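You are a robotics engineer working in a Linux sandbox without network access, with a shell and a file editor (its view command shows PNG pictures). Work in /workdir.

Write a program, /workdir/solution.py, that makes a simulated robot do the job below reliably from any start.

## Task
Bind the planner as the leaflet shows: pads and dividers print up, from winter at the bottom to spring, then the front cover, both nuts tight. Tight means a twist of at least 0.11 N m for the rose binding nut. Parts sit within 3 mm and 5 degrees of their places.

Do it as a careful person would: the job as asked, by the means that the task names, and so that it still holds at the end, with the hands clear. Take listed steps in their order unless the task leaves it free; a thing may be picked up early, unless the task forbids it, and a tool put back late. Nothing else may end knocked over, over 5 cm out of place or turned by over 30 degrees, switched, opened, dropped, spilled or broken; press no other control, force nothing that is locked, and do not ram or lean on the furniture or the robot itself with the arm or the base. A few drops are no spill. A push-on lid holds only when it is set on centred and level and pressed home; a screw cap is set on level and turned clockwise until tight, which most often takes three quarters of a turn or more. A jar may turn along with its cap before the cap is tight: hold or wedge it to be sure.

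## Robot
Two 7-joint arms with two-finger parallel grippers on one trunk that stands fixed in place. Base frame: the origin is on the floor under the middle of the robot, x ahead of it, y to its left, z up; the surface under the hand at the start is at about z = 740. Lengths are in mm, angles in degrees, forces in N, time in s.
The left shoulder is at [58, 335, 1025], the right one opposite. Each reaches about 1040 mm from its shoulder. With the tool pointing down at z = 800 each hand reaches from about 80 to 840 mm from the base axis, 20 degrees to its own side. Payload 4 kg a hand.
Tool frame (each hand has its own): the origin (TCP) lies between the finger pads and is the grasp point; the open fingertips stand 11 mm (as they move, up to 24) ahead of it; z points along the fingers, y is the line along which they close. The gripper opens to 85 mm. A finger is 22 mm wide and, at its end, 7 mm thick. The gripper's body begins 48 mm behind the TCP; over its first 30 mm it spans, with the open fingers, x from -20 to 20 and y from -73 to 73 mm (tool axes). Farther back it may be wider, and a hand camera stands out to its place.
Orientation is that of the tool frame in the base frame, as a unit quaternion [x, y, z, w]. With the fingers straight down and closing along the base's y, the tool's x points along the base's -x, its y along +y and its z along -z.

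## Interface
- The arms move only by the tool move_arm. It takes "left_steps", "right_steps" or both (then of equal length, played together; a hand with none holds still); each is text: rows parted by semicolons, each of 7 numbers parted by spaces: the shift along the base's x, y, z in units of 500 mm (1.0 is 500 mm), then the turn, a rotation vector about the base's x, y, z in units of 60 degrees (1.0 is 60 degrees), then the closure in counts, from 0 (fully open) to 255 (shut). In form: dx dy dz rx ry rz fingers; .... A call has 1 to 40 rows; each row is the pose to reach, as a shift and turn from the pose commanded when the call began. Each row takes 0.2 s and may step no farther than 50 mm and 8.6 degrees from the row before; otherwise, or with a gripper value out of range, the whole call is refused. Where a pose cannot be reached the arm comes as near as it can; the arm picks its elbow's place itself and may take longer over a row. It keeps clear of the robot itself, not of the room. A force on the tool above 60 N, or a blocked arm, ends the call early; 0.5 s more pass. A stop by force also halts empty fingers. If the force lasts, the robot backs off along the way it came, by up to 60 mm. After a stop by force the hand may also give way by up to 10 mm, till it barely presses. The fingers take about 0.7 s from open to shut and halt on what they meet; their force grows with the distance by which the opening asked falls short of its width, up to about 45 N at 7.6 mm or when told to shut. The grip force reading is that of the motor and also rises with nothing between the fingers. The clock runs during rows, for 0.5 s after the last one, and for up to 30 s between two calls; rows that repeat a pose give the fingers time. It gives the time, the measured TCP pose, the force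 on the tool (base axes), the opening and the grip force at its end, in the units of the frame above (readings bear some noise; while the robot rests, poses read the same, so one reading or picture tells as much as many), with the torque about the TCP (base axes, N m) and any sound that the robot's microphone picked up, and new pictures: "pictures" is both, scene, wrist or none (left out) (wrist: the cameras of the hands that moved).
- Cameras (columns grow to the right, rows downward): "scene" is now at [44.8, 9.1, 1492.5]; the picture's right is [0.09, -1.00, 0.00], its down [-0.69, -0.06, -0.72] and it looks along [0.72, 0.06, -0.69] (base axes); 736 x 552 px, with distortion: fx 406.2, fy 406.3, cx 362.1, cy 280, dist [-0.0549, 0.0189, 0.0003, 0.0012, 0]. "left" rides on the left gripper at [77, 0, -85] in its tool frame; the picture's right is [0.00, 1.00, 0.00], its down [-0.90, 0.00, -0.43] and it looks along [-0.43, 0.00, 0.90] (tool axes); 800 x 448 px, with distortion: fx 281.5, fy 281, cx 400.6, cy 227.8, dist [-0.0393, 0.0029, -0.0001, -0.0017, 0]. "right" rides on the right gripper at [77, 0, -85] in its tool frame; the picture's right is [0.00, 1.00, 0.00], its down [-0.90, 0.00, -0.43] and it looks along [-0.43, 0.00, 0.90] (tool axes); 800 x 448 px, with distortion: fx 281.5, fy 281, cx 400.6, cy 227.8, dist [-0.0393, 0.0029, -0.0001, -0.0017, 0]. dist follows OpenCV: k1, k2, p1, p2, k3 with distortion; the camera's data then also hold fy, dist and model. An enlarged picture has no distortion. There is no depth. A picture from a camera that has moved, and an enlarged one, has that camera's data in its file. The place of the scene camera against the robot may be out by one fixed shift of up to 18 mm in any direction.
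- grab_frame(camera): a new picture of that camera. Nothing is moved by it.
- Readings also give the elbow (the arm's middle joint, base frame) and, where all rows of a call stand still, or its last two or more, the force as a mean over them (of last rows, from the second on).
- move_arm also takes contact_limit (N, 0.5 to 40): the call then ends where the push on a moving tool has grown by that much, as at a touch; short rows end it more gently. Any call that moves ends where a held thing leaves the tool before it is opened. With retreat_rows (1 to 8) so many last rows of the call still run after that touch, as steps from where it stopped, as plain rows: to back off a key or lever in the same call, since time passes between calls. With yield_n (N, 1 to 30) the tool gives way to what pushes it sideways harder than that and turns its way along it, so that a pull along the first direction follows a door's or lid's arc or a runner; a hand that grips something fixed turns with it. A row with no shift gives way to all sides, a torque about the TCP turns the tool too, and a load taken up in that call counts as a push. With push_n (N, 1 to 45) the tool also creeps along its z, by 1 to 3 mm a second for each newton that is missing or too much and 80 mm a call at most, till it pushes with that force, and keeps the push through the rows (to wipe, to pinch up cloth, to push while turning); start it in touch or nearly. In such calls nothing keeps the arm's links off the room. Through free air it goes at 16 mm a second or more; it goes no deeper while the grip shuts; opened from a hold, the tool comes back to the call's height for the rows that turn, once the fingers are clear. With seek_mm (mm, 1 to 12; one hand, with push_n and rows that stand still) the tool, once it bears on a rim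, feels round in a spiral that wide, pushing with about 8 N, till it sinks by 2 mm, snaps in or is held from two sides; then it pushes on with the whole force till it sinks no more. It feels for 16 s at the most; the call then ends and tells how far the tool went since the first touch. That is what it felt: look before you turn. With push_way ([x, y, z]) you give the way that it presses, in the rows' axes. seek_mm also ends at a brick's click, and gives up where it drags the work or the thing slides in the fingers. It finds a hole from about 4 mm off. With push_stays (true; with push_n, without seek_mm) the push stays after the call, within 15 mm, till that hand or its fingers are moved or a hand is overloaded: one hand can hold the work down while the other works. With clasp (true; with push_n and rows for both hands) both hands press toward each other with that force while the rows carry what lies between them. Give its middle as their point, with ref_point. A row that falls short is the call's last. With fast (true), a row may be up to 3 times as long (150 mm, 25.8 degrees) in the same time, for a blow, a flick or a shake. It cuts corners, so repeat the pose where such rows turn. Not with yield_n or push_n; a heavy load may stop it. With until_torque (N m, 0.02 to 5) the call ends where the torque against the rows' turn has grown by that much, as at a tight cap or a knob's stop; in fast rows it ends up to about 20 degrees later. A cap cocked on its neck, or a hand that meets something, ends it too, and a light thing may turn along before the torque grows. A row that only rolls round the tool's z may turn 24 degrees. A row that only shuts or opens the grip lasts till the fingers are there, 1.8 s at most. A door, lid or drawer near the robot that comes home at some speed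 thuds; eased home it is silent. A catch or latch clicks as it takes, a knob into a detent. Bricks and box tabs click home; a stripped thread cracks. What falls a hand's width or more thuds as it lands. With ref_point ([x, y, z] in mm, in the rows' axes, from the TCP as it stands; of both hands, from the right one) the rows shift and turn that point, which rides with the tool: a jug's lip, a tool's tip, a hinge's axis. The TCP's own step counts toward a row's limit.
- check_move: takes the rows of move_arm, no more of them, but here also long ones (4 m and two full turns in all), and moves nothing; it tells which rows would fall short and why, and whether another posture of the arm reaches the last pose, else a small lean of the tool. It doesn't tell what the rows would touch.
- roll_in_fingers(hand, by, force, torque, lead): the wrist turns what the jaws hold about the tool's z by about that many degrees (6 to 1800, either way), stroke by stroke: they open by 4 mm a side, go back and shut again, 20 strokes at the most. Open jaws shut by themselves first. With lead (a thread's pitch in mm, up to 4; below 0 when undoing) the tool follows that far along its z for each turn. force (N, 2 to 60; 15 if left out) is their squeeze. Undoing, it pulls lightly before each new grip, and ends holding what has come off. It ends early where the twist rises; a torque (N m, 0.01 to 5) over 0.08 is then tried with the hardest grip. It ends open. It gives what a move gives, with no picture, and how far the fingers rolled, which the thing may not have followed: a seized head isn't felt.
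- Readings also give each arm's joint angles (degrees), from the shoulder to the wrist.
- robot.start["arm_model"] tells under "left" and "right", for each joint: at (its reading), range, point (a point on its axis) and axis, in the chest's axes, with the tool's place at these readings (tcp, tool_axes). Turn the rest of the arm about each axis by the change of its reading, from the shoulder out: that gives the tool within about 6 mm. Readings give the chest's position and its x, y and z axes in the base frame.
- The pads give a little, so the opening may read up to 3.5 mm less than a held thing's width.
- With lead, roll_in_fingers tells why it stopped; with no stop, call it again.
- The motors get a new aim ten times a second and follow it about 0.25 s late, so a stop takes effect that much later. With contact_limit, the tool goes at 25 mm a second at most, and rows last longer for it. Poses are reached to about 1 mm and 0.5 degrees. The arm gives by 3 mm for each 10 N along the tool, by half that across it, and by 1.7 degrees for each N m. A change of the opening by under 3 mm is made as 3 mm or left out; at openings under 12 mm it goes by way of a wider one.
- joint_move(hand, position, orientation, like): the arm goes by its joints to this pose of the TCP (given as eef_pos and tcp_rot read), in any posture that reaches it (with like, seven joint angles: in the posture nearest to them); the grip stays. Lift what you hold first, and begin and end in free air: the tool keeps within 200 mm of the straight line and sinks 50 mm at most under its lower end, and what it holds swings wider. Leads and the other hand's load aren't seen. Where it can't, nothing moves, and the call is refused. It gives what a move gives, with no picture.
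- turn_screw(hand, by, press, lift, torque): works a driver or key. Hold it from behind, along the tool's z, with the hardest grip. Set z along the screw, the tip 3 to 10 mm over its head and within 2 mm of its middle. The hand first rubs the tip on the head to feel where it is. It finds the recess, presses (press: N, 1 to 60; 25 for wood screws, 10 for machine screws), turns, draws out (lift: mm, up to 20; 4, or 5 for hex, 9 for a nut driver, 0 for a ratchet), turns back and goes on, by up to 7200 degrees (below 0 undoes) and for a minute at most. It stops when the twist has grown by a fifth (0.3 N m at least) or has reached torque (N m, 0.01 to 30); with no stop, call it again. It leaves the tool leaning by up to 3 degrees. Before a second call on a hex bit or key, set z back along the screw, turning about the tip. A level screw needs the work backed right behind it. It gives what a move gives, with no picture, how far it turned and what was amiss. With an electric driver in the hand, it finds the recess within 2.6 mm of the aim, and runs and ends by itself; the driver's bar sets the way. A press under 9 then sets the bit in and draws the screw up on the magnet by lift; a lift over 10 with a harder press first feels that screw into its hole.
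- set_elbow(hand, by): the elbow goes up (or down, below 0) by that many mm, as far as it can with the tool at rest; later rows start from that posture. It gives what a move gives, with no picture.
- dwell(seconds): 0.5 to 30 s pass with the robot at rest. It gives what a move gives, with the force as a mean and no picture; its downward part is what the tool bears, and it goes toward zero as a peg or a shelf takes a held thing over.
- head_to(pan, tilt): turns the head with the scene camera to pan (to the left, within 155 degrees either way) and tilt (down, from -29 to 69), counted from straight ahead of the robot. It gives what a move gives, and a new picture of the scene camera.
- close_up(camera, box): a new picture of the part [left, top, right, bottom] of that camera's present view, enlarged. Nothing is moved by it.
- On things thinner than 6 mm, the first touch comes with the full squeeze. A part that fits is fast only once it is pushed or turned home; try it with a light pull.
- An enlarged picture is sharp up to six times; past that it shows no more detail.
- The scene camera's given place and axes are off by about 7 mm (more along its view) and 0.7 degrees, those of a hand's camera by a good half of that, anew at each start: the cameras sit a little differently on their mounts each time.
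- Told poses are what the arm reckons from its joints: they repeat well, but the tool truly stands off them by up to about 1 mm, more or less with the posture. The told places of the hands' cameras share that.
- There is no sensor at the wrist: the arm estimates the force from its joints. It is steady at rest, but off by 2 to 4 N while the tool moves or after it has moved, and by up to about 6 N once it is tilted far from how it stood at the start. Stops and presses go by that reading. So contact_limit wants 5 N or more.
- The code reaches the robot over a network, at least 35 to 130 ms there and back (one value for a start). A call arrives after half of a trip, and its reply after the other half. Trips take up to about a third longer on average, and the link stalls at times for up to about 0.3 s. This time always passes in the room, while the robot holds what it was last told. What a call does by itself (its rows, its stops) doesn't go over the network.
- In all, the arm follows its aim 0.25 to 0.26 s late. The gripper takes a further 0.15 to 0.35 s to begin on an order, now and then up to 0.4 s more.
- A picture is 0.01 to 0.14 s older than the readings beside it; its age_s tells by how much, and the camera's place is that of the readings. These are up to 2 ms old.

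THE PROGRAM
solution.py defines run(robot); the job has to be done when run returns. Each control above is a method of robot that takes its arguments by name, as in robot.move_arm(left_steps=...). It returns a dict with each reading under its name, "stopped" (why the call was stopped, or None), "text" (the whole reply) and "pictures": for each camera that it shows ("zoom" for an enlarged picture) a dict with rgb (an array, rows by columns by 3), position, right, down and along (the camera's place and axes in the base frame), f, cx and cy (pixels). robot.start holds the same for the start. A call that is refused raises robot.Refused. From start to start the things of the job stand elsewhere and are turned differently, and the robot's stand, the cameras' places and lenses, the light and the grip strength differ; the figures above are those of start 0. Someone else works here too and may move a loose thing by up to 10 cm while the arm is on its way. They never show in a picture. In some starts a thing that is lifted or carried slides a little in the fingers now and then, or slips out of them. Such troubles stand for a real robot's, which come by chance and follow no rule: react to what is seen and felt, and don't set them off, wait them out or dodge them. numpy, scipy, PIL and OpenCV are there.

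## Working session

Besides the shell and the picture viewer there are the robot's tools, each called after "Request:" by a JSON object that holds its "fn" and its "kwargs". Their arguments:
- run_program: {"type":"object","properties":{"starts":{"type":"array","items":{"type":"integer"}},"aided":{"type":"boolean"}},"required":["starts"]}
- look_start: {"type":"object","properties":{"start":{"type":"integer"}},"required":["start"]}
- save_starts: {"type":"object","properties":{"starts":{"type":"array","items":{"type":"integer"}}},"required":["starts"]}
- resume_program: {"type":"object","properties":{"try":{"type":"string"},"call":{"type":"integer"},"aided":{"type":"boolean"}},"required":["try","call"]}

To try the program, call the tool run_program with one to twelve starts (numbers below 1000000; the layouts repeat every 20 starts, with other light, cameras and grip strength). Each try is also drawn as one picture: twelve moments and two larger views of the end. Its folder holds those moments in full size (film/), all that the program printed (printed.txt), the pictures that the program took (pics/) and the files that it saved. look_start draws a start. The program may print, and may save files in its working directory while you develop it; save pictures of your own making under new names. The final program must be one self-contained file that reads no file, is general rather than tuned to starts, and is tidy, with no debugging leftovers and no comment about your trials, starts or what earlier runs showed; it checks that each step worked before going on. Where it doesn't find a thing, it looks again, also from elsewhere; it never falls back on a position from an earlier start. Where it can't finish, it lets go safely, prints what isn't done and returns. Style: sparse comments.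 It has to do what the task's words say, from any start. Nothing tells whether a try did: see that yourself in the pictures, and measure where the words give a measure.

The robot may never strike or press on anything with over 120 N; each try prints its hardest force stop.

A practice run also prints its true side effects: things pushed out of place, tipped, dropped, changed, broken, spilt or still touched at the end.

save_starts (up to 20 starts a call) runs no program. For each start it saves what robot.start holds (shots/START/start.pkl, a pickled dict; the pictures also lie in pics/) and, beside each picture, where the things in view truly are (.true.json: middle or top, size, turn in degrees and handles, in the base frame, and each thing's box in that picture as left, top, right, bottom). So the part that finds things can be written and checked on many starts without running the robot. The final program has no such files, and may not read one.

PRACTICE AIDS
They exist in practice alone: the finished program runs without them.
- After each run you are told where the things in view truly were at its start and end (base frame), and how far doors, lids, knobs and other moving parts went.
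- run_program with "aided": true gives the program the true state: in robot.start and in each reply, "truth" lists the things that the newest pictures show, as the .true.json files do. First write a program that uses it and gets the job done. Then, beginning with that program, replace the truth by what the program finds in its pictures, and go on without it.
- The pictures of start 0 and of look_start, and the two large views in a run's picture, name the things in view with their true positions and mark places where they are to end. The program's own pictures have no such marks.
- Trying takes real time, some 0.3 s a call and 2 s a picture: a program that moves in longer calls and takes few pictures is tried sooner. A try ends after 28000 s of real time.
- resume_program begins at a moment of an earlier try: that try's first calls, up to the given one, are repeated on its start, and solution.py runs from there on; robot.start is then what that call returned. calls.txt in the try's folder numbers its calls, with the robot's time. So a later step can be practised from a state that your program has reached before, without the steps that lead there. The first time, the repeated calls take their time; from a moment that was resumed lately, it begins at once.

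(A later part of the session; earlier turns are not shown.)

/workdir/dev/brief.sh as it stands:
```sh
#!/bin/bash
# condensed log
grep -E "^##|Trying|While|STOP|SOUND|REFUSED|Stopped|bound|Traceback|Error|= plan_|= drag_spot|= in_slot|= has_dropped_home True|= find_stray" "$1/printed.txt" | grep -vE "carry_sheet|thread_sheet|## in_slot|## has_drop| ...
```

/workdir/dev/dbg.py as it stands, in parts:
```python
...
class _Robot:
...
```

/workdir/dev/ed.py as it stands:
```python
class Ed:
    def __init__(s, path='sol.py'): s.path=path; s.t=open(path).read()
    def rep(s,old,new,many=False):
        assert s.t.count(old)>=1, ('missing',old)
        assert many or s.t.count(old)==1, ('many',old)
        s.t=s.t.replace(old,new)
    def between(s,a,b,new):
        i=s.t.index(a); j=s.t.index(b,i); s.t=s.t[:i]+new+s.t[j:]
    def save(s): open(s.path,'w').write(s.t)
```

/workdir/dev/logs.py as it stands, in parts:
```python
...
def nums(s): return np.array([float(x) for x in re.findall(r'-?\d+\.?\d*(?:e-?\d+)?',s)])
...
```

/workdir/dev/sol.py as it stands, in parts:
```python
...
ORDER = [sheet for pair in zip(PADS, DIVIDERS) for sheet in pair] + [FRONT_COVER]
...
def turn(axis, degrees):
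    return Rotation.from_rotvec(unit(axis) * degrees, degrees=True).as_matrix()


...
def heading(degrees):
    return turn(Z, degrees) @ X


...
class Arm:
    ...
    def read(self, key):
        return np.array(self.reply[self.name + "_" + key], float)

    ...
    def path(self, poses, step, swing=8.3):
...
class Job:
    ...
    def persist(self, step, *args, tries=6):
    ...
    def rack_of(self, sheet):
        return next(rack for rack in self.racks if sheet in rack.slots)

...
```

```bash
cd /workdir; dev/brief.sh runs/028_start12 200; grep -E "= nut_level|## tighten" runs/028_start12/printed.txt | tr '\n' ' ' | sed 's/ *= nut_level//g'; echo; sed -n '618,628p' runs/027_start19/printed.txt | cut -c1-80; cd dev; (cat sol.py dbg.py; python3 mkresume.py ../runs/027_start19) > ../solution.py
```

```text
## mount_nut (right)
## inspect_nut (right, [ 734.5 -165. 740. ])
## seen (([ 732.35, -162.44, 740. ]), ([ 0.37, -0.93, 0. ])) TRUTH [([806.0, 59.0, 821.0], 0), ([733.0, -162.0, 752.0], 90)]
## rearrange_nut (right, Nut(foot=([ 732.35, -162.44, 740. ]), bore=([ 0.37, -0.93, 0. ])))
## free_spot (right, 20.00)
## pick_nut (right, [ 732.35 -162.44 740. ], (-3.62, 20, -68.20, 19.50))
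Trying again: the fingers met something above the nut
## mount_nut (right)
## inspect_nut (right, [ 734.5 -165. 740. ])
## seen (([ 732.29, -162.72, 740. ]), ([ 0.39, -0.92, 0. ])) TRUTH [([806.0, 59.0, 821.0], 0), ([733.0, -162.0, 752.0], 90)]
## rearrange_nut (right, Nut(foot=([ 732.29, -162.72, 740. ]), bore=([ 0.39, -0.92, 0. ])))
Trying again: there is no room to take the nut
## mount_nut (right)
## inspect_nut (right, [ 734.5 -165. 740. ])
## seen (([ 732.18, -162.57, 740. ]), ([ 0.42, -0.91, 0. ])) TRUTH [([806.0, 59.0, 821.0], 0), ([733.0, -162.0, 752.0], 90)]
## rearrange_nut (right, Nut(foot=([ 732.18, -162.57, 740. ]), bore=([ 0.42, -0.91, 0. ])))
Trying again: there is no room to take the nut
## mount_nut (right)
## inspect_nut (right, [ 734.5 -165. 740. ])
## seen (([ 732.83, -163.57, 740. ]), ([ 0.37, -0.93, 0. ])) TRUTH [([806.0, 59.0, 821.0], 0), ([733.0, -162.0, 752.0], 90)]
## rearrange_nut (right, Nut(foot=([ 732.83, -163.57, 740. ]), bore=([ 0.37, -0.93, 0. ])))
Trying again: there is no room to take the nut
## mount_nut (right)
## inspect_nut (right, [ 734.5 -165. 740. ])
## seen (([ 732.22, -162.29, 740. ]), ([ 0.37, -0.93, 0. ])) TRUTH [([806.0, 59.0, 821.0], 0), ([733.0, -162.0, 752.0], 90)]
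## rearrange_nut (right, Nut(foot=([ 732.22, -162.29, 740. ]), bore=([ 0.37, -0.93, 0. ])))
## free_spot (right, 20.00)
## pick_nut (right, [ 732.22 -162.29 740. ], (-3.48, 20, -68.20, 19.50))
## inspect_nut (right, [589.53 19.61 740. ])
## seen (([587.67, 24.15, 740. ]), ([0.81, 0.59, 0. ])) TRUTH [([806.0, 59.0, 821.0], 0), ([588.0, 24.0, 752.0], 90)]
## rearrange_nut (right, Nut(foot=([587.67, 24.15, 740. ]), bore=([0.81, 0.59, 0. ])))
## free_spot (right, -10.00)
## pick_nut (right, [587.67 24.15 740. ], (83.36, 50, 35.84, 2.50))
## inspect_nut (right, [589.53 19.61 740. ])
## seen (([591.67, 20.08, 740. ]), ([-0., -0., -1.])) TRUTH [([806.0, 59.0, 821.0], 0), ([592.0, 21.0, 746.0], 0)]
## pick_nut (right, [591.67 20.08 740. ], (75.78, 30, 33.64, 2.50))
## tighten_nut (right, [805.89 -21.63 817. ])
## tighten_nut (left, [806.07 59.57 817. ])
## ALL DONE
## tighten_nut (right, [805.89 -21.63 817.  ]) 814.32 813.41 812.40 811.48 810.75 809.67 808.65 808.51 808.74 ## tighten_nut (left, [806.07  59.57 817.  ]) 815.26 814.92 814.05 813.02 812.32 811.37 810.38 809.43 809.47 809.15 
390 t=641.0 move r p[850.4  22.3 848.5] e-309 q[  4  79 -56  30  28  49  41] F[1
Trying again: dropped on purpose
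## clear_hands ()
391 t=642.5 move r p[805.1   1.5 959.4] e-352 q[ -2  65 -55  45  26  49  34] F[2
392 t=645.5 join r p[ 590.4 -280.5 1010.8] e-340 q[ -1  33 -12  69   6  79 -10] 
393 t=648.8 move r p[849.8  22.4 855.6] e-290 q[  7  75 -37  31   6  47  48] F[ 
394 pic close_up right
   = find_nut_face None
395 pic close_up right
   = find_nut_face None
## mount_nut (right)
```

Request:
{"fn": "resume_program", "kwargs": {"try": "027_start19", "call": 392, "aided": true}}

```text
start 19: the program ran to its end; ended at 1218 s after 204 calls; force stops 0; side effects: none; picture: runs/029_start19/film.png
truly, at the start (base frame, mm): blue page pad middle [727.0, -187.0, 800.0], turned 13.0 degrees; blue tab divider middle [745.0, 412.0, 807.0], turned 168.0 degrees; orange page pad middle [708.0, -109.0, 800.0], turned 13.0 degrees; orange tab divider middle [719.0, 295.0, 807.0], turned 168.0 degrees; yellow page pad middle [736.0, -225.0, 800.0], turned 13.0 degrees; yellow tab divider middle [753.0, 451.0, 807.0], turned 168.0 degrees; green page pad middle [718.0, -148.0, 800.0], turned 13.0 degrees; green tab divider middle [728.0, 334.0, 807.0], turned 168.0 degrees; planner front cover middle [736.0, 373.0, 804.0], turned 168.0 degrees; rose binding nut middle [733.0, 142.0, 746.0], turned -15.0 degrees; rose binding nut middle [622.0, 10.0, 746.0], turned 121.0 degrees; pad rack middle [722.0, -167.0, 771.0], turned -77.0 degrees; tab rack middle [736.0, 373.0, 771.0], turned -102.0 degrees
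truly, at the end (base frame, mm): blue page pad middle [815.0, 69.0, 780.0], turned -91.0 degrees; blue tab divider middle [808.0, 70.0, 784.0], turned -91.0 degrees; orange page pad middle [815.0, 70.0, 787.0], turned -91.0 degrees; orange tab divider middle [809.0, 70.0, 791.0], turned -90.0 degrees; yellow page pad middle [815.0, 69.0, 794.0], turned -91.0 degrees; yellow tab divider middle [809.0, 70.0, 798.0], turned -90.0 degrees; green page pad middle [815.0, 70.0, 801.0], turned -91.0 degrees; green tab divider middle [808.0, 70.0, 805.0], turned -91.0 degrees; planner front cover middle [815.0, 70.0, 807.0], turned -91.0 degrees; rose binding nut middle [856.0, 110.0, 815.0], turned 19.0 degrees; rose binding nut middle [856.0, 30.0, 815.0], turned 156.0 degrees; pad rack middle [722.0, -167.0, 771.0], turned -77.0 degrees; tab rack middle [736.0, 374.0, 771.0], turned -102.0 degrees; planner back cover middle [815.0, 70.0, 796.0], turned -90.0 degrees
```

```bash
cd /workdir; dev/brief.sh runs/029_start19 200; grep -E "= nut_level|## tighten" runs/029_start19/printed.txt | tr '\n' ' ' | sed 's/ *= nut_level//g'
```

```text
## mount_nut (right)
## inspect_nut (right, [853. 21. 809.])
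## seen (([848.5, 19.5, 809. ]), ([-0., -0., -1.])) TRUTH [([856.0, 109.0, 821.0], 0), ([850.0, 20.0, 819.0], 25)]
## rearrange_nut (right, Nut(foot=([848.5, 19.5, 809. ]), bore=([-0., -0., -1.])))
## free_spot (right, 35)
## pick_nut (right, [848.5 19.5 809. ], (0.37, 35, 44.15, 2.50))
## inspect_nut (right, [639.53 70.67 740. ])
## seen (([643.87, 73.23, 740. ]), ([-0., -0., -1.])) TRUTH [([856.0, 109.0, 821.0], 0), ([644.0, 72.0, 746.0], 0)]
## pick_nut (right, [643.87 73.23 740. ], (63.58, 42, 34.87, 2.50))
## tighten_nut (right, [856.13 30.47 817. ])
## tighten_nut (left, [856.13 110.57 817. ])
## ALL DONE
## tighten_nut (right, [856.13  30.47 817.  ]) 814.24 813.43 812.84 812.28 811.17 811.02 810.12 809.08 808.47 808.57 ## tighten_nut (left, [856.13 110.57 817.  ]) 813.47 814.36 811.86 811.77 810.57 809.65 808.90 807.66 807.80 807.57 
```

```bash
cd /workdir; for f in runs/02[2-6]*/printed.txt; do grep -E "= nut_level|## tighten" $f | sed -E 's/## tighten_nut \((l|r).*/\n\1/' | tr '\n' ' ' | sed -E 's/ *= nut_level//g; s/ 8([01][0-9]\.[0-9])[0-9]/ \1/g; s/ ([lr]) /\n\1 /g' | grep -v "^ *$" | sed "s|^|$(basename $(dirname $f)) |"; done
```

```text
023_start20 l 14.4 13.4 12.4 11.5 10.7 09.9 08.7 08.5 08.4 
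023_start20 r 14.4 13.5 12.7 11.8 10.9 10.0 08.9 08.8 08.7 
023_start21 l 13.3 12.1 11.0 09.7 09.3 08.1 06.7 07.1 06.6 
023_start21 r 12.9 11.8 11.3 09.8 09.2 08.0 07.4 06.9 06.9 
023_start22 l 14.8 13.9 13.2 12.1 11.3 09.7 09.3 09.0 
023_start22 r 14.7 14.2 12.9 11.9 11.6 09.6 08.9 08.8 
023_start23 l 13.5 13.6 12.2 11.9 10.0 09.1 08.2 08.4 
023_start23 r 13.9 12.7 12.0 11.0 10.2 09.2 08.0 08.0 08.0 
023_start24 l 14.7 14.1 12.9 11.9 11.1 10.1 09.1 08.9 09.0 
023_start24 r 14.0 13.1 12.2 11.1 10.1 09.6 08.3 08.3 08.2 
023_start25 l 14.8 13.5 12.6 12.0 11.2 10.2 09.2 09.1 09.0 
023_start25 r 14.2 13.3 12.4 11.4 10.8 09.6 08.6 08.8 
023_start26 l 14.6 14.3 12.8 11.9 11.0 10.0 09.1 08.8 09.0 
023_start26 r 15.2 14.3 13.3 12.4 11.4 10.3 09.7 09.4 09.2 
023_start27 l 14.6 13.6 12.7 11.7 10.8 09.9 08.9 08.8 08.6 
023_start27 r 14.1 13.1 12.2 11.2 10.1 09.2 08.2 08.4 
023_start28 l 14.9 14.2 12.9 12.2 11.4 10.3 09.5 09.3 09.1 
023_start28 r 14.8 13.9 13.1 12.0 11.3 10.1 09.3 08.9 08.8 
023_start29 l 14.3 13.4 12.2 11.2 10.5 09.3 08.6 08.5 08.4 
023_start29 r 14.8 13.6 12.8 12.1 11.2 10.1 09.3 09.2 09.0 
023_start30 l 14.3 13.1 12.2 11.5 10.3 09.5 08.6 08.4 08.5 
023_start30 r 14.3 
023_start30 r 13.8 14.0 13.0 11.9 11.0 10.1 09.5 08.2 08.4 08.2 
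```

```bash
cd /workdir; awk '/## tighten_nut \(right/{c++} c==1' runs/023_start30/printed.txt | cut -c1-170 | head -70
```

```text
## tighten_nut (right, [855.35 -21.9  817.  ])
392 t=779.0 move r p[843.4 -21.6 841.5] e-4 q[  53   79   76   59  103  -40 -175] F[ 0.5 -3.1  3.1] T[0.54 0.15 0.14] w22.0 g20 
393 t=783.5 move r p[846.  -35.1 841.3] e-280 q[   8   86   64    2   74  -78 -108] F[ 0.1 -2.7  0.9] T[ 0.27 -0.09  0.19] w33.9 g1 
394 pic close_up right
   = find_nut_face [855.83 -21.25 826.34]
   = nut_level 814.34
REFUSED move_arm row 1 steps farther than a row can; nothing moved
Trying again: row 1 steps farther than a row can; nothing moved
## clear_hands ()
395 t=786.2 move r p[798.8 -51.7 959.2] e-192 q[ 22  72  75  36  68 -93 -96] F[-0.7 -2.2  1.9] T[0.2  0.15 0.  ] w33.6 g0 
396 t=797.6 join r p[ 589.9 -280.2 1010. ] e-336 q[  0  33 -10  69   5  79  -9] F[0.6 1.3 0.8] T[0.05 0.22 0.05] w33.6 g0 
```

```bash
cd /workdir; awk '/## mount_nut \(right/{c++} c==1' runs/023_start30/printed.txt | cut -c1-150 | grep -v "find_\|pic" | head -24; echo; for f in runs/023*/printed.txt runs/02[89]*/printed.txt; do grep -A1 "## tighten_nut" $f | grep move | sed -E 's/.*move (.) p\[[^]]*\] (e[-0-9]*) (q\[[^]]*\]).*/\1 \2 \3/; s/  +/ /g' | tr '\n' ' '; echo; done
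```

```text
## mount_nut (right)
356 t=730.8 move r p[ 572.6  -70.2 1008.3] e-248 q[ 32  23  -4  92  25  44 -50] F[-0.7 -1.3 -1.1] T[ 0.29 -0.11 -0.07] w84.7 g0 
358 t=733.2 move r p[ 572.1   38.4 1010.1] e-182 q[ 43  32  -4  76  27  55 -58] F[ 0.2 -1.9 -0.8] T[0.32 0.04 0.14] w84.7 g0 
## inspect_nut (right, [ 688.  -106.5  740. ])
360 t=735.8 move r p[ 666.1 -113.8  844.7] e-250 q[ 18  40  -2 103  40   2 -39] F[-0.3 -1.6 -0.7] T[ 0.26  0.16 -0.02] w84.7 g0 
   = shows_bore False
   = inspect_nut Nut(foot=array([ 688.14, -107.75,  740.  ]), bore=array([-0., -0., -1.]))
## rearrange_nut (right, Nut(foot=array([ 688.14, -107.75,  740.  ]), bore=array([-0., -0., -1.])))
## free_spot (right, 0)
   = free_spot ([640.08  19.43 740.  ], 31.34)
363 t=739.1 move r p[ 688.7 -107.2  786.2] e-289 q[  7  68 -38  48  37  73  24] F[ 0.6 -0.1  0.9] T[ 0.28  0.05 -0.05] w33.9 g0 
364 t=740.7 move r p[ 687.5 -108.   765.3] e-289 q[  7  70 -38  49  37  70  24] F[0.9 1.  1.4] T[ 0.21  0.15 -0.17] w33.9 g0 
365 t=741.9 move r p[ 687.8 -108.3  766.3] e-290 q[  7  69 -38  49  37  70  24] F[0.9 0.7 2.5] T[ 0.18  0.11 -0.16] w22.9 g19 
366 t=743.6 move r p[ 688.3 -108.   856.9] e-288 q[  7  64 -40  44  36  81  26] F[ 0.8 -0.3  0.4] T[ 0.06  0.18 -0.04] w22.9 g20 
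367 t=745.9 move r p[640.   18.7 780.3] e-195 q[ 21  69 -33  44  32  73 -13] F[ 0.6  0.9 -0.5] T[-0.06  0.24 -0.15] w22.9 g20 
368 t=747.0 move r p[638.6  19.6 766.9] e-193 q[ 21  70 -33  44  32  72 -13] F[-0.2 -0.3  0. ] T[0.13 0.   0.13] w22.9 g20 
369 t=748.2 move r p[638.6  19.6 767.1] e-196 q[ 21  70 -33  45  32  72 -13] F[-0.5  0.3  0.4] T[-0.01 -0.03  0.  ] w28.1 g0 
370 t=749.2 move r p[638.6  19.6 767.1] e-196 q[ 21  70 -33  45  32  72 -13] F[-0.6  0.3  0.6] T[ 0.02 -0.03 -0.01] w33.9 g0 
371 t=751.1 move r p[638.5  19.7 826.5] e-199 q[ 21  66 -35  42  32  78 -12] F[-1.8 -0.3  0. ] T[ 0.23 -0.1  -0.06] w33.9 g0 
   = rearrange_nut [640.08  19.43 740.  ]
## inspect_nut (right, [640.08  19.43 740.  ])
372 t=753.4 move r p[620.6   7.6 844.7] e-208 q[ 27  42  -6 100  58   4 -56] F[-0.3 -2.8 -1.4] T[ 0.39 -0.09  0.18] w84.7 g0 
   = shows_bore False
   = inspect_nut Nut(foot=array([639.3,  19.8, 740. ]), bore=array([-0., -0., -1.]))

l e394 q[ -8 71 -52 47 31 53 39] r e-89 q[ 38 70 9 34 23 56 -63] 
l e350 q[ -2 72 -49 40 27 56 42] r e-137 q[ 30 68 -3 36 29 59 -62] 
l e354 q[ -2 72 -51 40 29 56 41] r e-140 q[ 30 68 -6 35 33 60 -63] 
l e359 q[ -3 84 -74 31 42 53 49] r e-119 q[ 33 71 16 35 19 54 -63] 
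l e356 q[ -3 73 -53 41 31 56 40] r e-139 q[ 30 68 -4 37 31 59 -63] 
l e359 q[ -3 74 -56 40 35 58 39] r e-143 q[ 29 68 -6 35 32 60 -62] 
l e361 q[ -3 84 -74 31 40 53 50] r e-125 q[ 32 71 12 34 23 54 -64] 
l e366 q[ -3 87 -84 31 52 55 47] r e-125 q[ 32 70 12 35 23 53 -65] 
l e319 q[ 3 76 -57 33 35 60 42] r e-166 q[ 26 65 -5 43 33 56 -66] 
l e387 q[ -7 70 -48 47 26 52 40] r e-88 q[ 39 70 10 35 23 54 -63] 
l e376 q[ -5 81 -67 33 39 55 45] r e-4 q[ 53 79 76 59 103 -40 -175] r e-341 q[ 0 76 -42 33 4 50 59] 

r e-126 q[ 32 68 5 36 22 58 -59] l e137 q[ 31 64 9 41 18 57 -58] 
r e-92 q[ 37 72 12 34 24 46 -58] l e148 q[ 28 69 12 33 19 58 -60] 
```

```bash
cd /workdir/dev; python3 - <<'E'
from ed import Ed
e=Ed()
e.rep('''if len(levels) > 2 and np.ptp(levels[-3:]) < (start - end) / 100 and foot < seat + 4.5:''','''if len(levels) > 3 and np.ptp(levels[-4:]) < (start - end) / 80 and foot < seat + 4.5:''')
e.save()
E
cat > e15.py <<'E'


def run(robot):
    robot = _Robot(robot)
    job = Job(robot)
    rng = np.random.default_rng(int(np.asarray(robot.start["pictures"]["scene"]["rgb"]).sum()))
    try:
        job.persist(job.survey)
        while len(job.bound) < 9:
            sheet = ORDER[len(job.bound)]
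            rack = job.rack_of(sheet)
            off, spin = rng.uniform(25, 100) * heading(rng.uniform(0, 360)), rng.uniform(-12, 12)
            print("## BELIEF OFF", rack.centre, rack.yaw, off, spin)
            rack.centre, rack.yaw = rack.centre + off, rack.yaw + spin
            job.persist(job.bind, sheet)
        print("## ALL DONE")
    except Stuck as e:
        print("Stopped:", e)
    finally: print(" " * 2500)
E
cat sol.py dbg.py e15.py > ../solution.py
```

```text
(no output)
```

Request:
{"fn": "run_program", "kwargs": {"starts": [1,3,8,11], "aided": true}}

```text
start 1: the program ran to its end; ended at 567 s after 333 calls; force stops 0; side effects: none; picture: runs/030_start1/film.png
truly, at the start (base frame, mm): blue page pad middle [712.0, -246.0, 800.0], turned 35.0 degrees; blue tab divider middle [656.0, 305.0, 807.0], turned 163.0 degrees; orange page pad middle [666.0, -181.0, 800.0], turned 35.0 degrees; orange tab divider middle [621.0, 190.0, 807.0], turned 163.0 degrees; yellow page pad middle [735.0, -279.0, 800.0], turned 35.0 degrees; yellow tab divider middle [667.0, 343.0, 807.0], turned 163.0 degrees; green page pad middle [689.0, -214.0, 800.0], turned 35.0 degrees; green tab divider middle [633.0, 228.0, 807.0], turned 163.0 degrees; planner front cover middle [644.0, 267.0, 804.0], turned 163.0 degrees; rose binding nut middle [615.0, 42.0, 746.0], turned -91.0 degrees; rose binding nut middle [642.0, -12.0, 746.0], turned -120.0 degrees; pad rack middle [701.0, -230.0, 771.0], turned -55.0 degrees; tab rack middle [644.0, 267.0, 771.0], turned -107.0 degrees; planner back cover middle [765.0, 20.0, 796.0], turned -90.0 degrees
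truly, at the end (base frame, mm): blue page pad middle [764.0, 20.0, 780.0], turned -90.0 degrees; blue tab divider middle [757.0, 20.0, 784.0], turned -90.0 degrees; orange page pad middle [764.0, 19.0, 787.0], turned -90.0 degrees; orange tab divider middle [758.0, 20.0, 791.0], turned -90.0 degrees; yellow page pad middle [764.0, 19.0, 794.0], turned -90.0 degrees; yellow tab divider middle [759.0, 20.0, 798.0], turned -90.0 degrees; green page pad middle [764.0, 19.0, 801.0], turned -90.0 degrees; green tab divider middle [757.0, 20.0, 805.0], turned -90.0 degrees; planner front cover middle [764.0, 19.0, 807.0], turned -90.0 degrees; rose binding nut middle [615.0, 42.0, 746.0], turned -91.0 degrees; rose binding nut middle [642.0, -12.0, 746.0], turned -120.0 degrees; tab rack middle [644.0, 267.0, 771.0], turned -107.0 degrees; pad rack middle [701.0, -230.0, 771.0], turned -55.0 degrees; planner back cover middle [765.0, 20.0, 796.0], turned -90.0 degrees; teal earbud case middle [605.0, 610.0, 752.0], turned -20.0 degrees; orange battery case middle [700.0, 620.0, 750.0], turned -10.0 degrees

start 3: the program ran to its end; ended at 546 s after 345 calls; force stops 0; side effects: none; picture: runs/030_start3/film.png
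truly, at the start (base frame, mm): blue page pad middle [724.0, -276.0, 800.0], turned -24.0 degrees; blue tab divider middle [675.0, 271.0, 807.0], turned -174.0 degrees; orange page pad middle [756.0, -202.0, 800.0], turned -24.0 degrees; orange tab divider middle [689.0, 152.0, 807.0], turned -174.0 degrees; yellow page pad middle [708.0, -312.0, 800.0], turned -24.0 degrees; yellow tab divider middle [671.0, 311.0, 807.0], turned -174.0 degrees; green page pad middle [740.0, -239.0, 800.0], turned -24.0 degrees; green tab divider middle [684.0, 192.0, 807.0], turned -174.0 degrees; planner front cover middle [680.0, 232.0, 804.0], turned -174.0 degrees; rose binding nut middle [720.0, 42.0, 746.0], turned 147.0 degrees; rose binding nut middle [682.0, -13.0, 746.0], turned -23.0 degrees; pad rack middle [732.0, -257.0, 771.0], turned -114.0 degrees; teal earbud case middle [655.0, 560.0, 752.0], turned -20.0 degrees; pink travel mouse middle [670.0, 645.0, 755.0], turned -4.0 degrees; orange battery case middle [750.0, 570.0, 750.0], turned -10.0 degrees
truly, at the end (base frame, mm): blue page pad middle [815.0, -30.0, 780.0], turned -91.0 degrees; blue tab divider middle [808.0, -30.0, 784.0], turned -91.0 degrees; orange page pad middle [815.0, -32.0, 787.0], turned -89.0 degrees; orange tab divider middle [809.0, -31.0, 791.0], turned -90.0 degrees; yellow page pad middle [816.0, -31.0, 794.0], turned -90.0 degrees; yellow tab divider middle [808.0, -30.0, 798.0], turned -90.0 degrees; green page pad middle [814.0, -31.0, 801.0], turned -90.0 degrees; green tab divider middle [807.0, -31.0, 805.0], turned -90.0 degrees; planner front cover middle [814.0, -31.0, 807.0], turned -90.0 degrees; rose binding nut middle [720.0, 42.0, 746.0], turned 147.0 degrees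; rose binding nut middle [682.0, -13.0, 746.0], turned -23.0 degrees; tab rack middle [680.0, 232.0, 771.0], turned -84.0 degrees; pad rack middle [732.0, -257.0, 771.0], turned -114.0 degrees; teal earbud case middle [655.0, 560.0, 752.0], turned -20.0 degrees; planner back cover middle [815.0, -31.0, 796.0], turned -90.0 degrees; orange battery case middle [750.0, 570.0, 750.0], turned -10.0 degrees

start 8: the program ran to its end; ended at 726 s after 427 calls; force stops 0; side effects: none; picture: runs/030_start8/film.png
truly, at the start (base frame, mm): blue page pad middle [697.0, -253.0, 800.0], turned 31.0 degrees; blue tab divider middle [737.0, 292.0, 807.0], turned -164.0 degrees; orange page pad middle [656.0, -185.0, 800.0], turned 31.0 degrees; orange tab divider middle [769.0, 177.0, 807.0], turned -164.0 degrees; yellow page pad middle [717.0, -288.0, 800.0], turned 31.0 degrees; yellow tab divider middle [726.0, 331.0, 807.0], turned -164.0 degrees; green page pad middle [676.0, -219.0, 800.0], turned 31.0 degrees; green tab divider middle [759.0, 215.0, 807.0], turned -164.0 degrees; planner front cover middle [748.0, 254.0, 804.0], turned -164.0 degrees; rose binding nut middle [579.0, 71.0, 746.0], turned -73.0 degrees; rose binding nut middle [669.0, -6.0, 746.0], turned -86.0 degrees; pad rack middle [686.0, -236.0, 771.0], turned -59.0 degrees; teal earbud case middle [605.0, 560.0, 752.0], turned -20.0 degrees; pink travel mouse middle [620.0, 645.0, 755.0], turned -4.0 degrees; orange battery case middle [700.0, 570.0, 750.0], turned -10.0 degrees; grey action camera middle [732.0, 654.0, 761.0], turned 5.0 degrees
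truly, at the end (base frame, mm): blue page pad middle [765.0, -30.0, 780.0], turned -90.0 degrees; blue tab divider middle [757.0, -30.0, 784.0], turned -90.0 degrees; orange page pad middle [764.0, -31.0, 787.0], turned -90.0 degrees; orange tab divider middle [757.0, -30.0, 791.0], turned -90.0 degrees; yellow page pad middle [764.0, -31.0, 794.0], turned -90.0 degrees; yellow tab divider middle [758.0, -30.0, 798.0], turned -90.0 degrees; green page pad middle [764.0, -31.0, 801.0], turned -90.0 degrees; green tab divider middle [757.0, -30.0, 805.0], turned -90.0 degrees; planner front cover middle [765.0, -31.0, 807.0], turned -90.0 degrees; rose binding nut middle [575.0, 68.0, 746.0], turned -75.0 degrees; rose binding nut middle [671.0, -5.0, 746.0], turned -86.0 degrees; pad rack middle [686.0, -237.0, 771.0], turned -60.0 degrees; tab rack middle [747.0, 254.0, 771.0], turned -74.0 degrees; teal earbud case middle [605.0, 560.0, 752.0], turned -20.0 degrees; planner back cover middle [765.0, -31.0, 796.0], turned -90.0 degrees; orange battery case middle [700.0, 570.0, 750.0], turned -10.0 degrees

start 11: the program ran to its end; ended at 543 s after 347 calls; force stops 0; side effects: none; picture: runs/030_start11/film.png
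truly, at the start (base frame, mm): blue page pad middle [699.0, -307.0, 800.0], turned 0.0 degrees; blue tab divider middle [688.0, 277.0, 807.0], turned -152.0 degrees; orange page pad middle [699.0, -227.0, 800.0], turned 0.0 degrees; orange tab divider middle [745.0, 171.0, 807.0], turned -152.0 degrees; yellow page pad middle [699.0, -347.0, 800.0], turned 0.0 degrees; yellow tab divider middle [670.0, 312.0, 807.0], turned -152.0 degrees; green page pad middle [699.0, -267.0, 800.0], turned 0.0 degrees; green tab divider middle [726.0, 206.0, 807.0], turned -152.0 degrees; planner front cover middle [707.0, 241.0, 804.0], turned -152.0 degrees; rose binding nut middle [699.0, 66.0, 746.0], turned -8.0 degrees; rose binding nut middle [675.0, -93.0, 746.0], turned -44.0 degrees; pad rack middle [699.0, -287.0, 771.0], turned -90.0 degrees; teal earbud case middle [655.0, 560.0, 752.0], turned -20.0 degrees; pink travel mouse middle [670.0, 645.0, 755.0], turned -4.0 degrees
truly, at the end (base frame, mm): blue page pad middle [814.0, -30.0, 780.0], turned -90.0 degrees; blue tab divider middle [807.0, -31.0, 784.0], turned -90.0 degrees; orange page pad middle [814.0, -30.0, 787.0], turned -90.0 degrees; orange tab divider middle [807.0, -30.0, 791.0], turned -90.0 degrees; yellow page pad middle [814.0, -30.0, 794.0], turned -90.0 degrees; yellow tab divider middle [808.0, -30.0, 798.0], turned -90.0 degrees; green page pad middle [814.0, -30.0, 801.0], turned -90.0 degrees; green tab divider middle [807.0, -31.0, 805.0], turned -90.0 degrees; planner front cover middle [815.0, -30.0, 807.0], turned -90.0 degrees; rose binding nut middle [699.0, 66.0, 746.0], turned -8.0 degrees; rose binding nut middle [675.0, -93.0, 746.0], turned -44.0 degrees; pad rack middle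 [699.0, -287.0, 771.0], turned -90.0 degrees; tab rack middle [707.0, 241.0, 771.0], turned -62.0 degrees; teal earbud case middle [655.0, 560.0, 752.0], turned -20.0 degrees; planner back cover middle [815.0, -31.0, 796.0], turned -90.0 degrees; orange battery case middle [750.0, 570.0, 750.0], turned -10.0 degrees
```

```bash
cd /workdir; for s in 1 3 8 11; do echo "== $s: refinds $(grep -c '## refind' runs/030_start$s/printed.txt)"; grep -E "Trying|While|STOP|SOUND" runs/030_start$s/printed.txt | grep -v "as much as" | cut -c1-160; done; dev/brief.sh runs/030_start8 160 | head -60
```

```text
== 1: refinds 9
== 3: refinds 9
== 8: refinds 8
Trying again: the holes of the winter pad were not found
== 11: refinds 9
## survey ()
## BELIEF OFF [ 685.78 -237.65 853. ] 30 [65.79 40.71 0. ] -2.36915187119304
## bind (winter pad)
Trying again: the holes of the winter pad were not found
## bind (winter pad)
 = in_slot False
 = find_stray (0.85, [581.49 20.71 750.76], [[-0.45 -0.89 0.05] [ 0.89 -0.46 -0.07] [ 0.09 0.01 1. ]])
 = plan_face_grip right at [506.33 46.75 782.62] z [ 0.85 0.46 -0.26] y [-0.27 -0.05 -0.96] open 70 dip 15
## hand_over (winter pad, right, ([ 60.31 -1.03 100.01], [[ 1. 0. 0. ] [ 0. -0.01 -1. ] [-0. 1. -0.01]]))
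## hand_over (winter pad, left, ([41.5 0. 78. ], [[0. 1. 0.] [0. 0. 1.] [1. 0. 0.]]))
## BELIEF OFF [744.57 253.39 861. ] 15 [49.59 60.04 0. ] -6.0489227038242905
## bind (winter divider)
## refind_rack (-)
## BELIEF OFF [ 734.07 -208.03 853. ] 29.63084812880696 [50.28 67.44 0. ] -8.291140002249819
## bind (autumn pad)
## refind_rack (-)
## BELIEF OFF [747.64 254.46 853. ] 15.45107729617571 [-19.77 -93.35 0. ] -8.849968330790002
## bind (autumn divider)
## refind_rack (-)
## BELIEF OFF [ 688.22 -235.67 853. ] 30.33970812655714 [ 66.02 -43.85 0. ] -0.21924847876473663
## bind (summer pad)
## refind_rack (-)
## BELIEF OFF [747.18 253.72 853. ] 15.601108965385707 [-54.83 -79.7 0. ] -2.9622909885701176
## bind (summer divider)
## refind_rack (-)
## BELIEF OFF [ 686.78 -235.99 853. ] 30.120459647792405 [-90.46 4.28 0. ] -3.838317745976159
## bind (spring pad)
## refind_rack (-)
## BELIEF OFF [747.38 253.81 853. ] 15.63881797681559 [ 0.22 36.94 0. ] 6.434229410089465
## bind (spring divider)
## refind_rack (-)
## BELIEF OFF [747.69 253.8 853. ] 15.573047386905053 [-20.81 23.65 0. ] 3.17806441795123
## bind (front cover)
## refind_rack (-)
## ALL DONE
```

```bash
cd /workdir; grep "= find_edge" runs/030_start8/printed.txt | head -5; python3 - <<'E'
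import glob,re,numpy as np,sys
sys.path.insert(0,'dev'); import logs
d=[];sc=[]
for f in glob.glob('runs/023*/printed.txt'):
    t=open(f).read().split('## bind')[1:]
    for s in t:
        e=[logs.nums(l) for l in s.splitlines() if '= find_edge' in l]
        if len(e)>=2: d.append(np.linalg.norm(e[-1][1:3]-e[-2][1:3])); sc.append(e[0][0])
        if len(e)>2: print(f,len(e))
print(np.percentile(d,[50,90,100]),np.percentile(sc,[0,5,50]))
E
```

```text
   = find_edge (0.65, [ 743.96 -225.42  853.  ], 29.63)
   = find_edge (0.58, [ 738.31 -228.63  853.  ], 29.63)
   = find_edge (0.01, [ 754.76 -205.09  853.  ], 27.63)
   = find_edge (0.09, [769.73 342.11 853.  ], 11.45)
   = find_edge (0.68, [736.99 293.02 853.  ], 15.45)
runs/023_start29/printed.txt 3
runs/023_start30/printed.txt 3
[ 0.70643439  1.99982967 12.99294039] [0.55   0.5945 0.845 ]
```

```bash
cd /workdir/dev; python3 - <<'E'
from ed import Ed
e=Ed()
e.rep('''            steady = abs((seen - top) @ heading(yaw + 90)) < 4 and abs(seen_yaw - yaw) < 3
''','''            steady = np.all(np.abs((seen - top) @ turn(Z, yaw))[:2] < (15, 4)) and abs(seen_yaw - yaw) < 3
''')
e.save()
E
python3 -m pyflakes sol.py 2>&1 | head; awk 'length>120{print FILENAME": "FNR}' sol.py; python3 - <<'E'
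import ast,re
src=open('/workdir/dev/sol.py').read(); t=ast.parse(src)
names=[n.name for n in ast.walk(t) if isinstance(n,(ast.FunctionDef,ast.ClassDef))]+[x.id for n in t.body if isinstance(n,ast.Assign) for x in ast.walk(n.targets[0]) if isinstance(x,ast.Name)]+[a.asname or a.name for n in t.body if isinstance(n,(ast.Import,ast.ImportFrom)) for a in n.names]
print([n for n in names if len(re.findall(r'\b'+n+r'\b',src))<2])
E
grep -n "#" sol.py; cat sol.py dbg.py > ../solution.py
```

```text
python3.13: No module named pyflakes
[]
14:# Sizes in mm, heights in the base frame.
28:# Colour: hue, its full and its last tolerance, least and full chroma.
36:# The hand, in tool axes.
52:# ---------------------------------------------------------------- geometry
148:# ---------------------------------------------------------------- pictures
535:# ---------------------------------------------------------------- arms
787:# The closing fingers turn the sheet by `swing` about `pivot`.
791:# ---------------------------------------------------------------- the job
820:        # The second nut squeezes the stack and so eases the first, which is therefore tightened once more.
899:    # ------------------------------------------------------------ finding things
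971:    # ------------------------------------------------------------ sheets
1142:    # ------------------------------------------------------------ a sheet that has slipped from the fingers
1154:                # A load on a tab can lever the top sheet off the posts, so that one is seen to first.
1422:    # ------------------------------------------------------------ nuts
```

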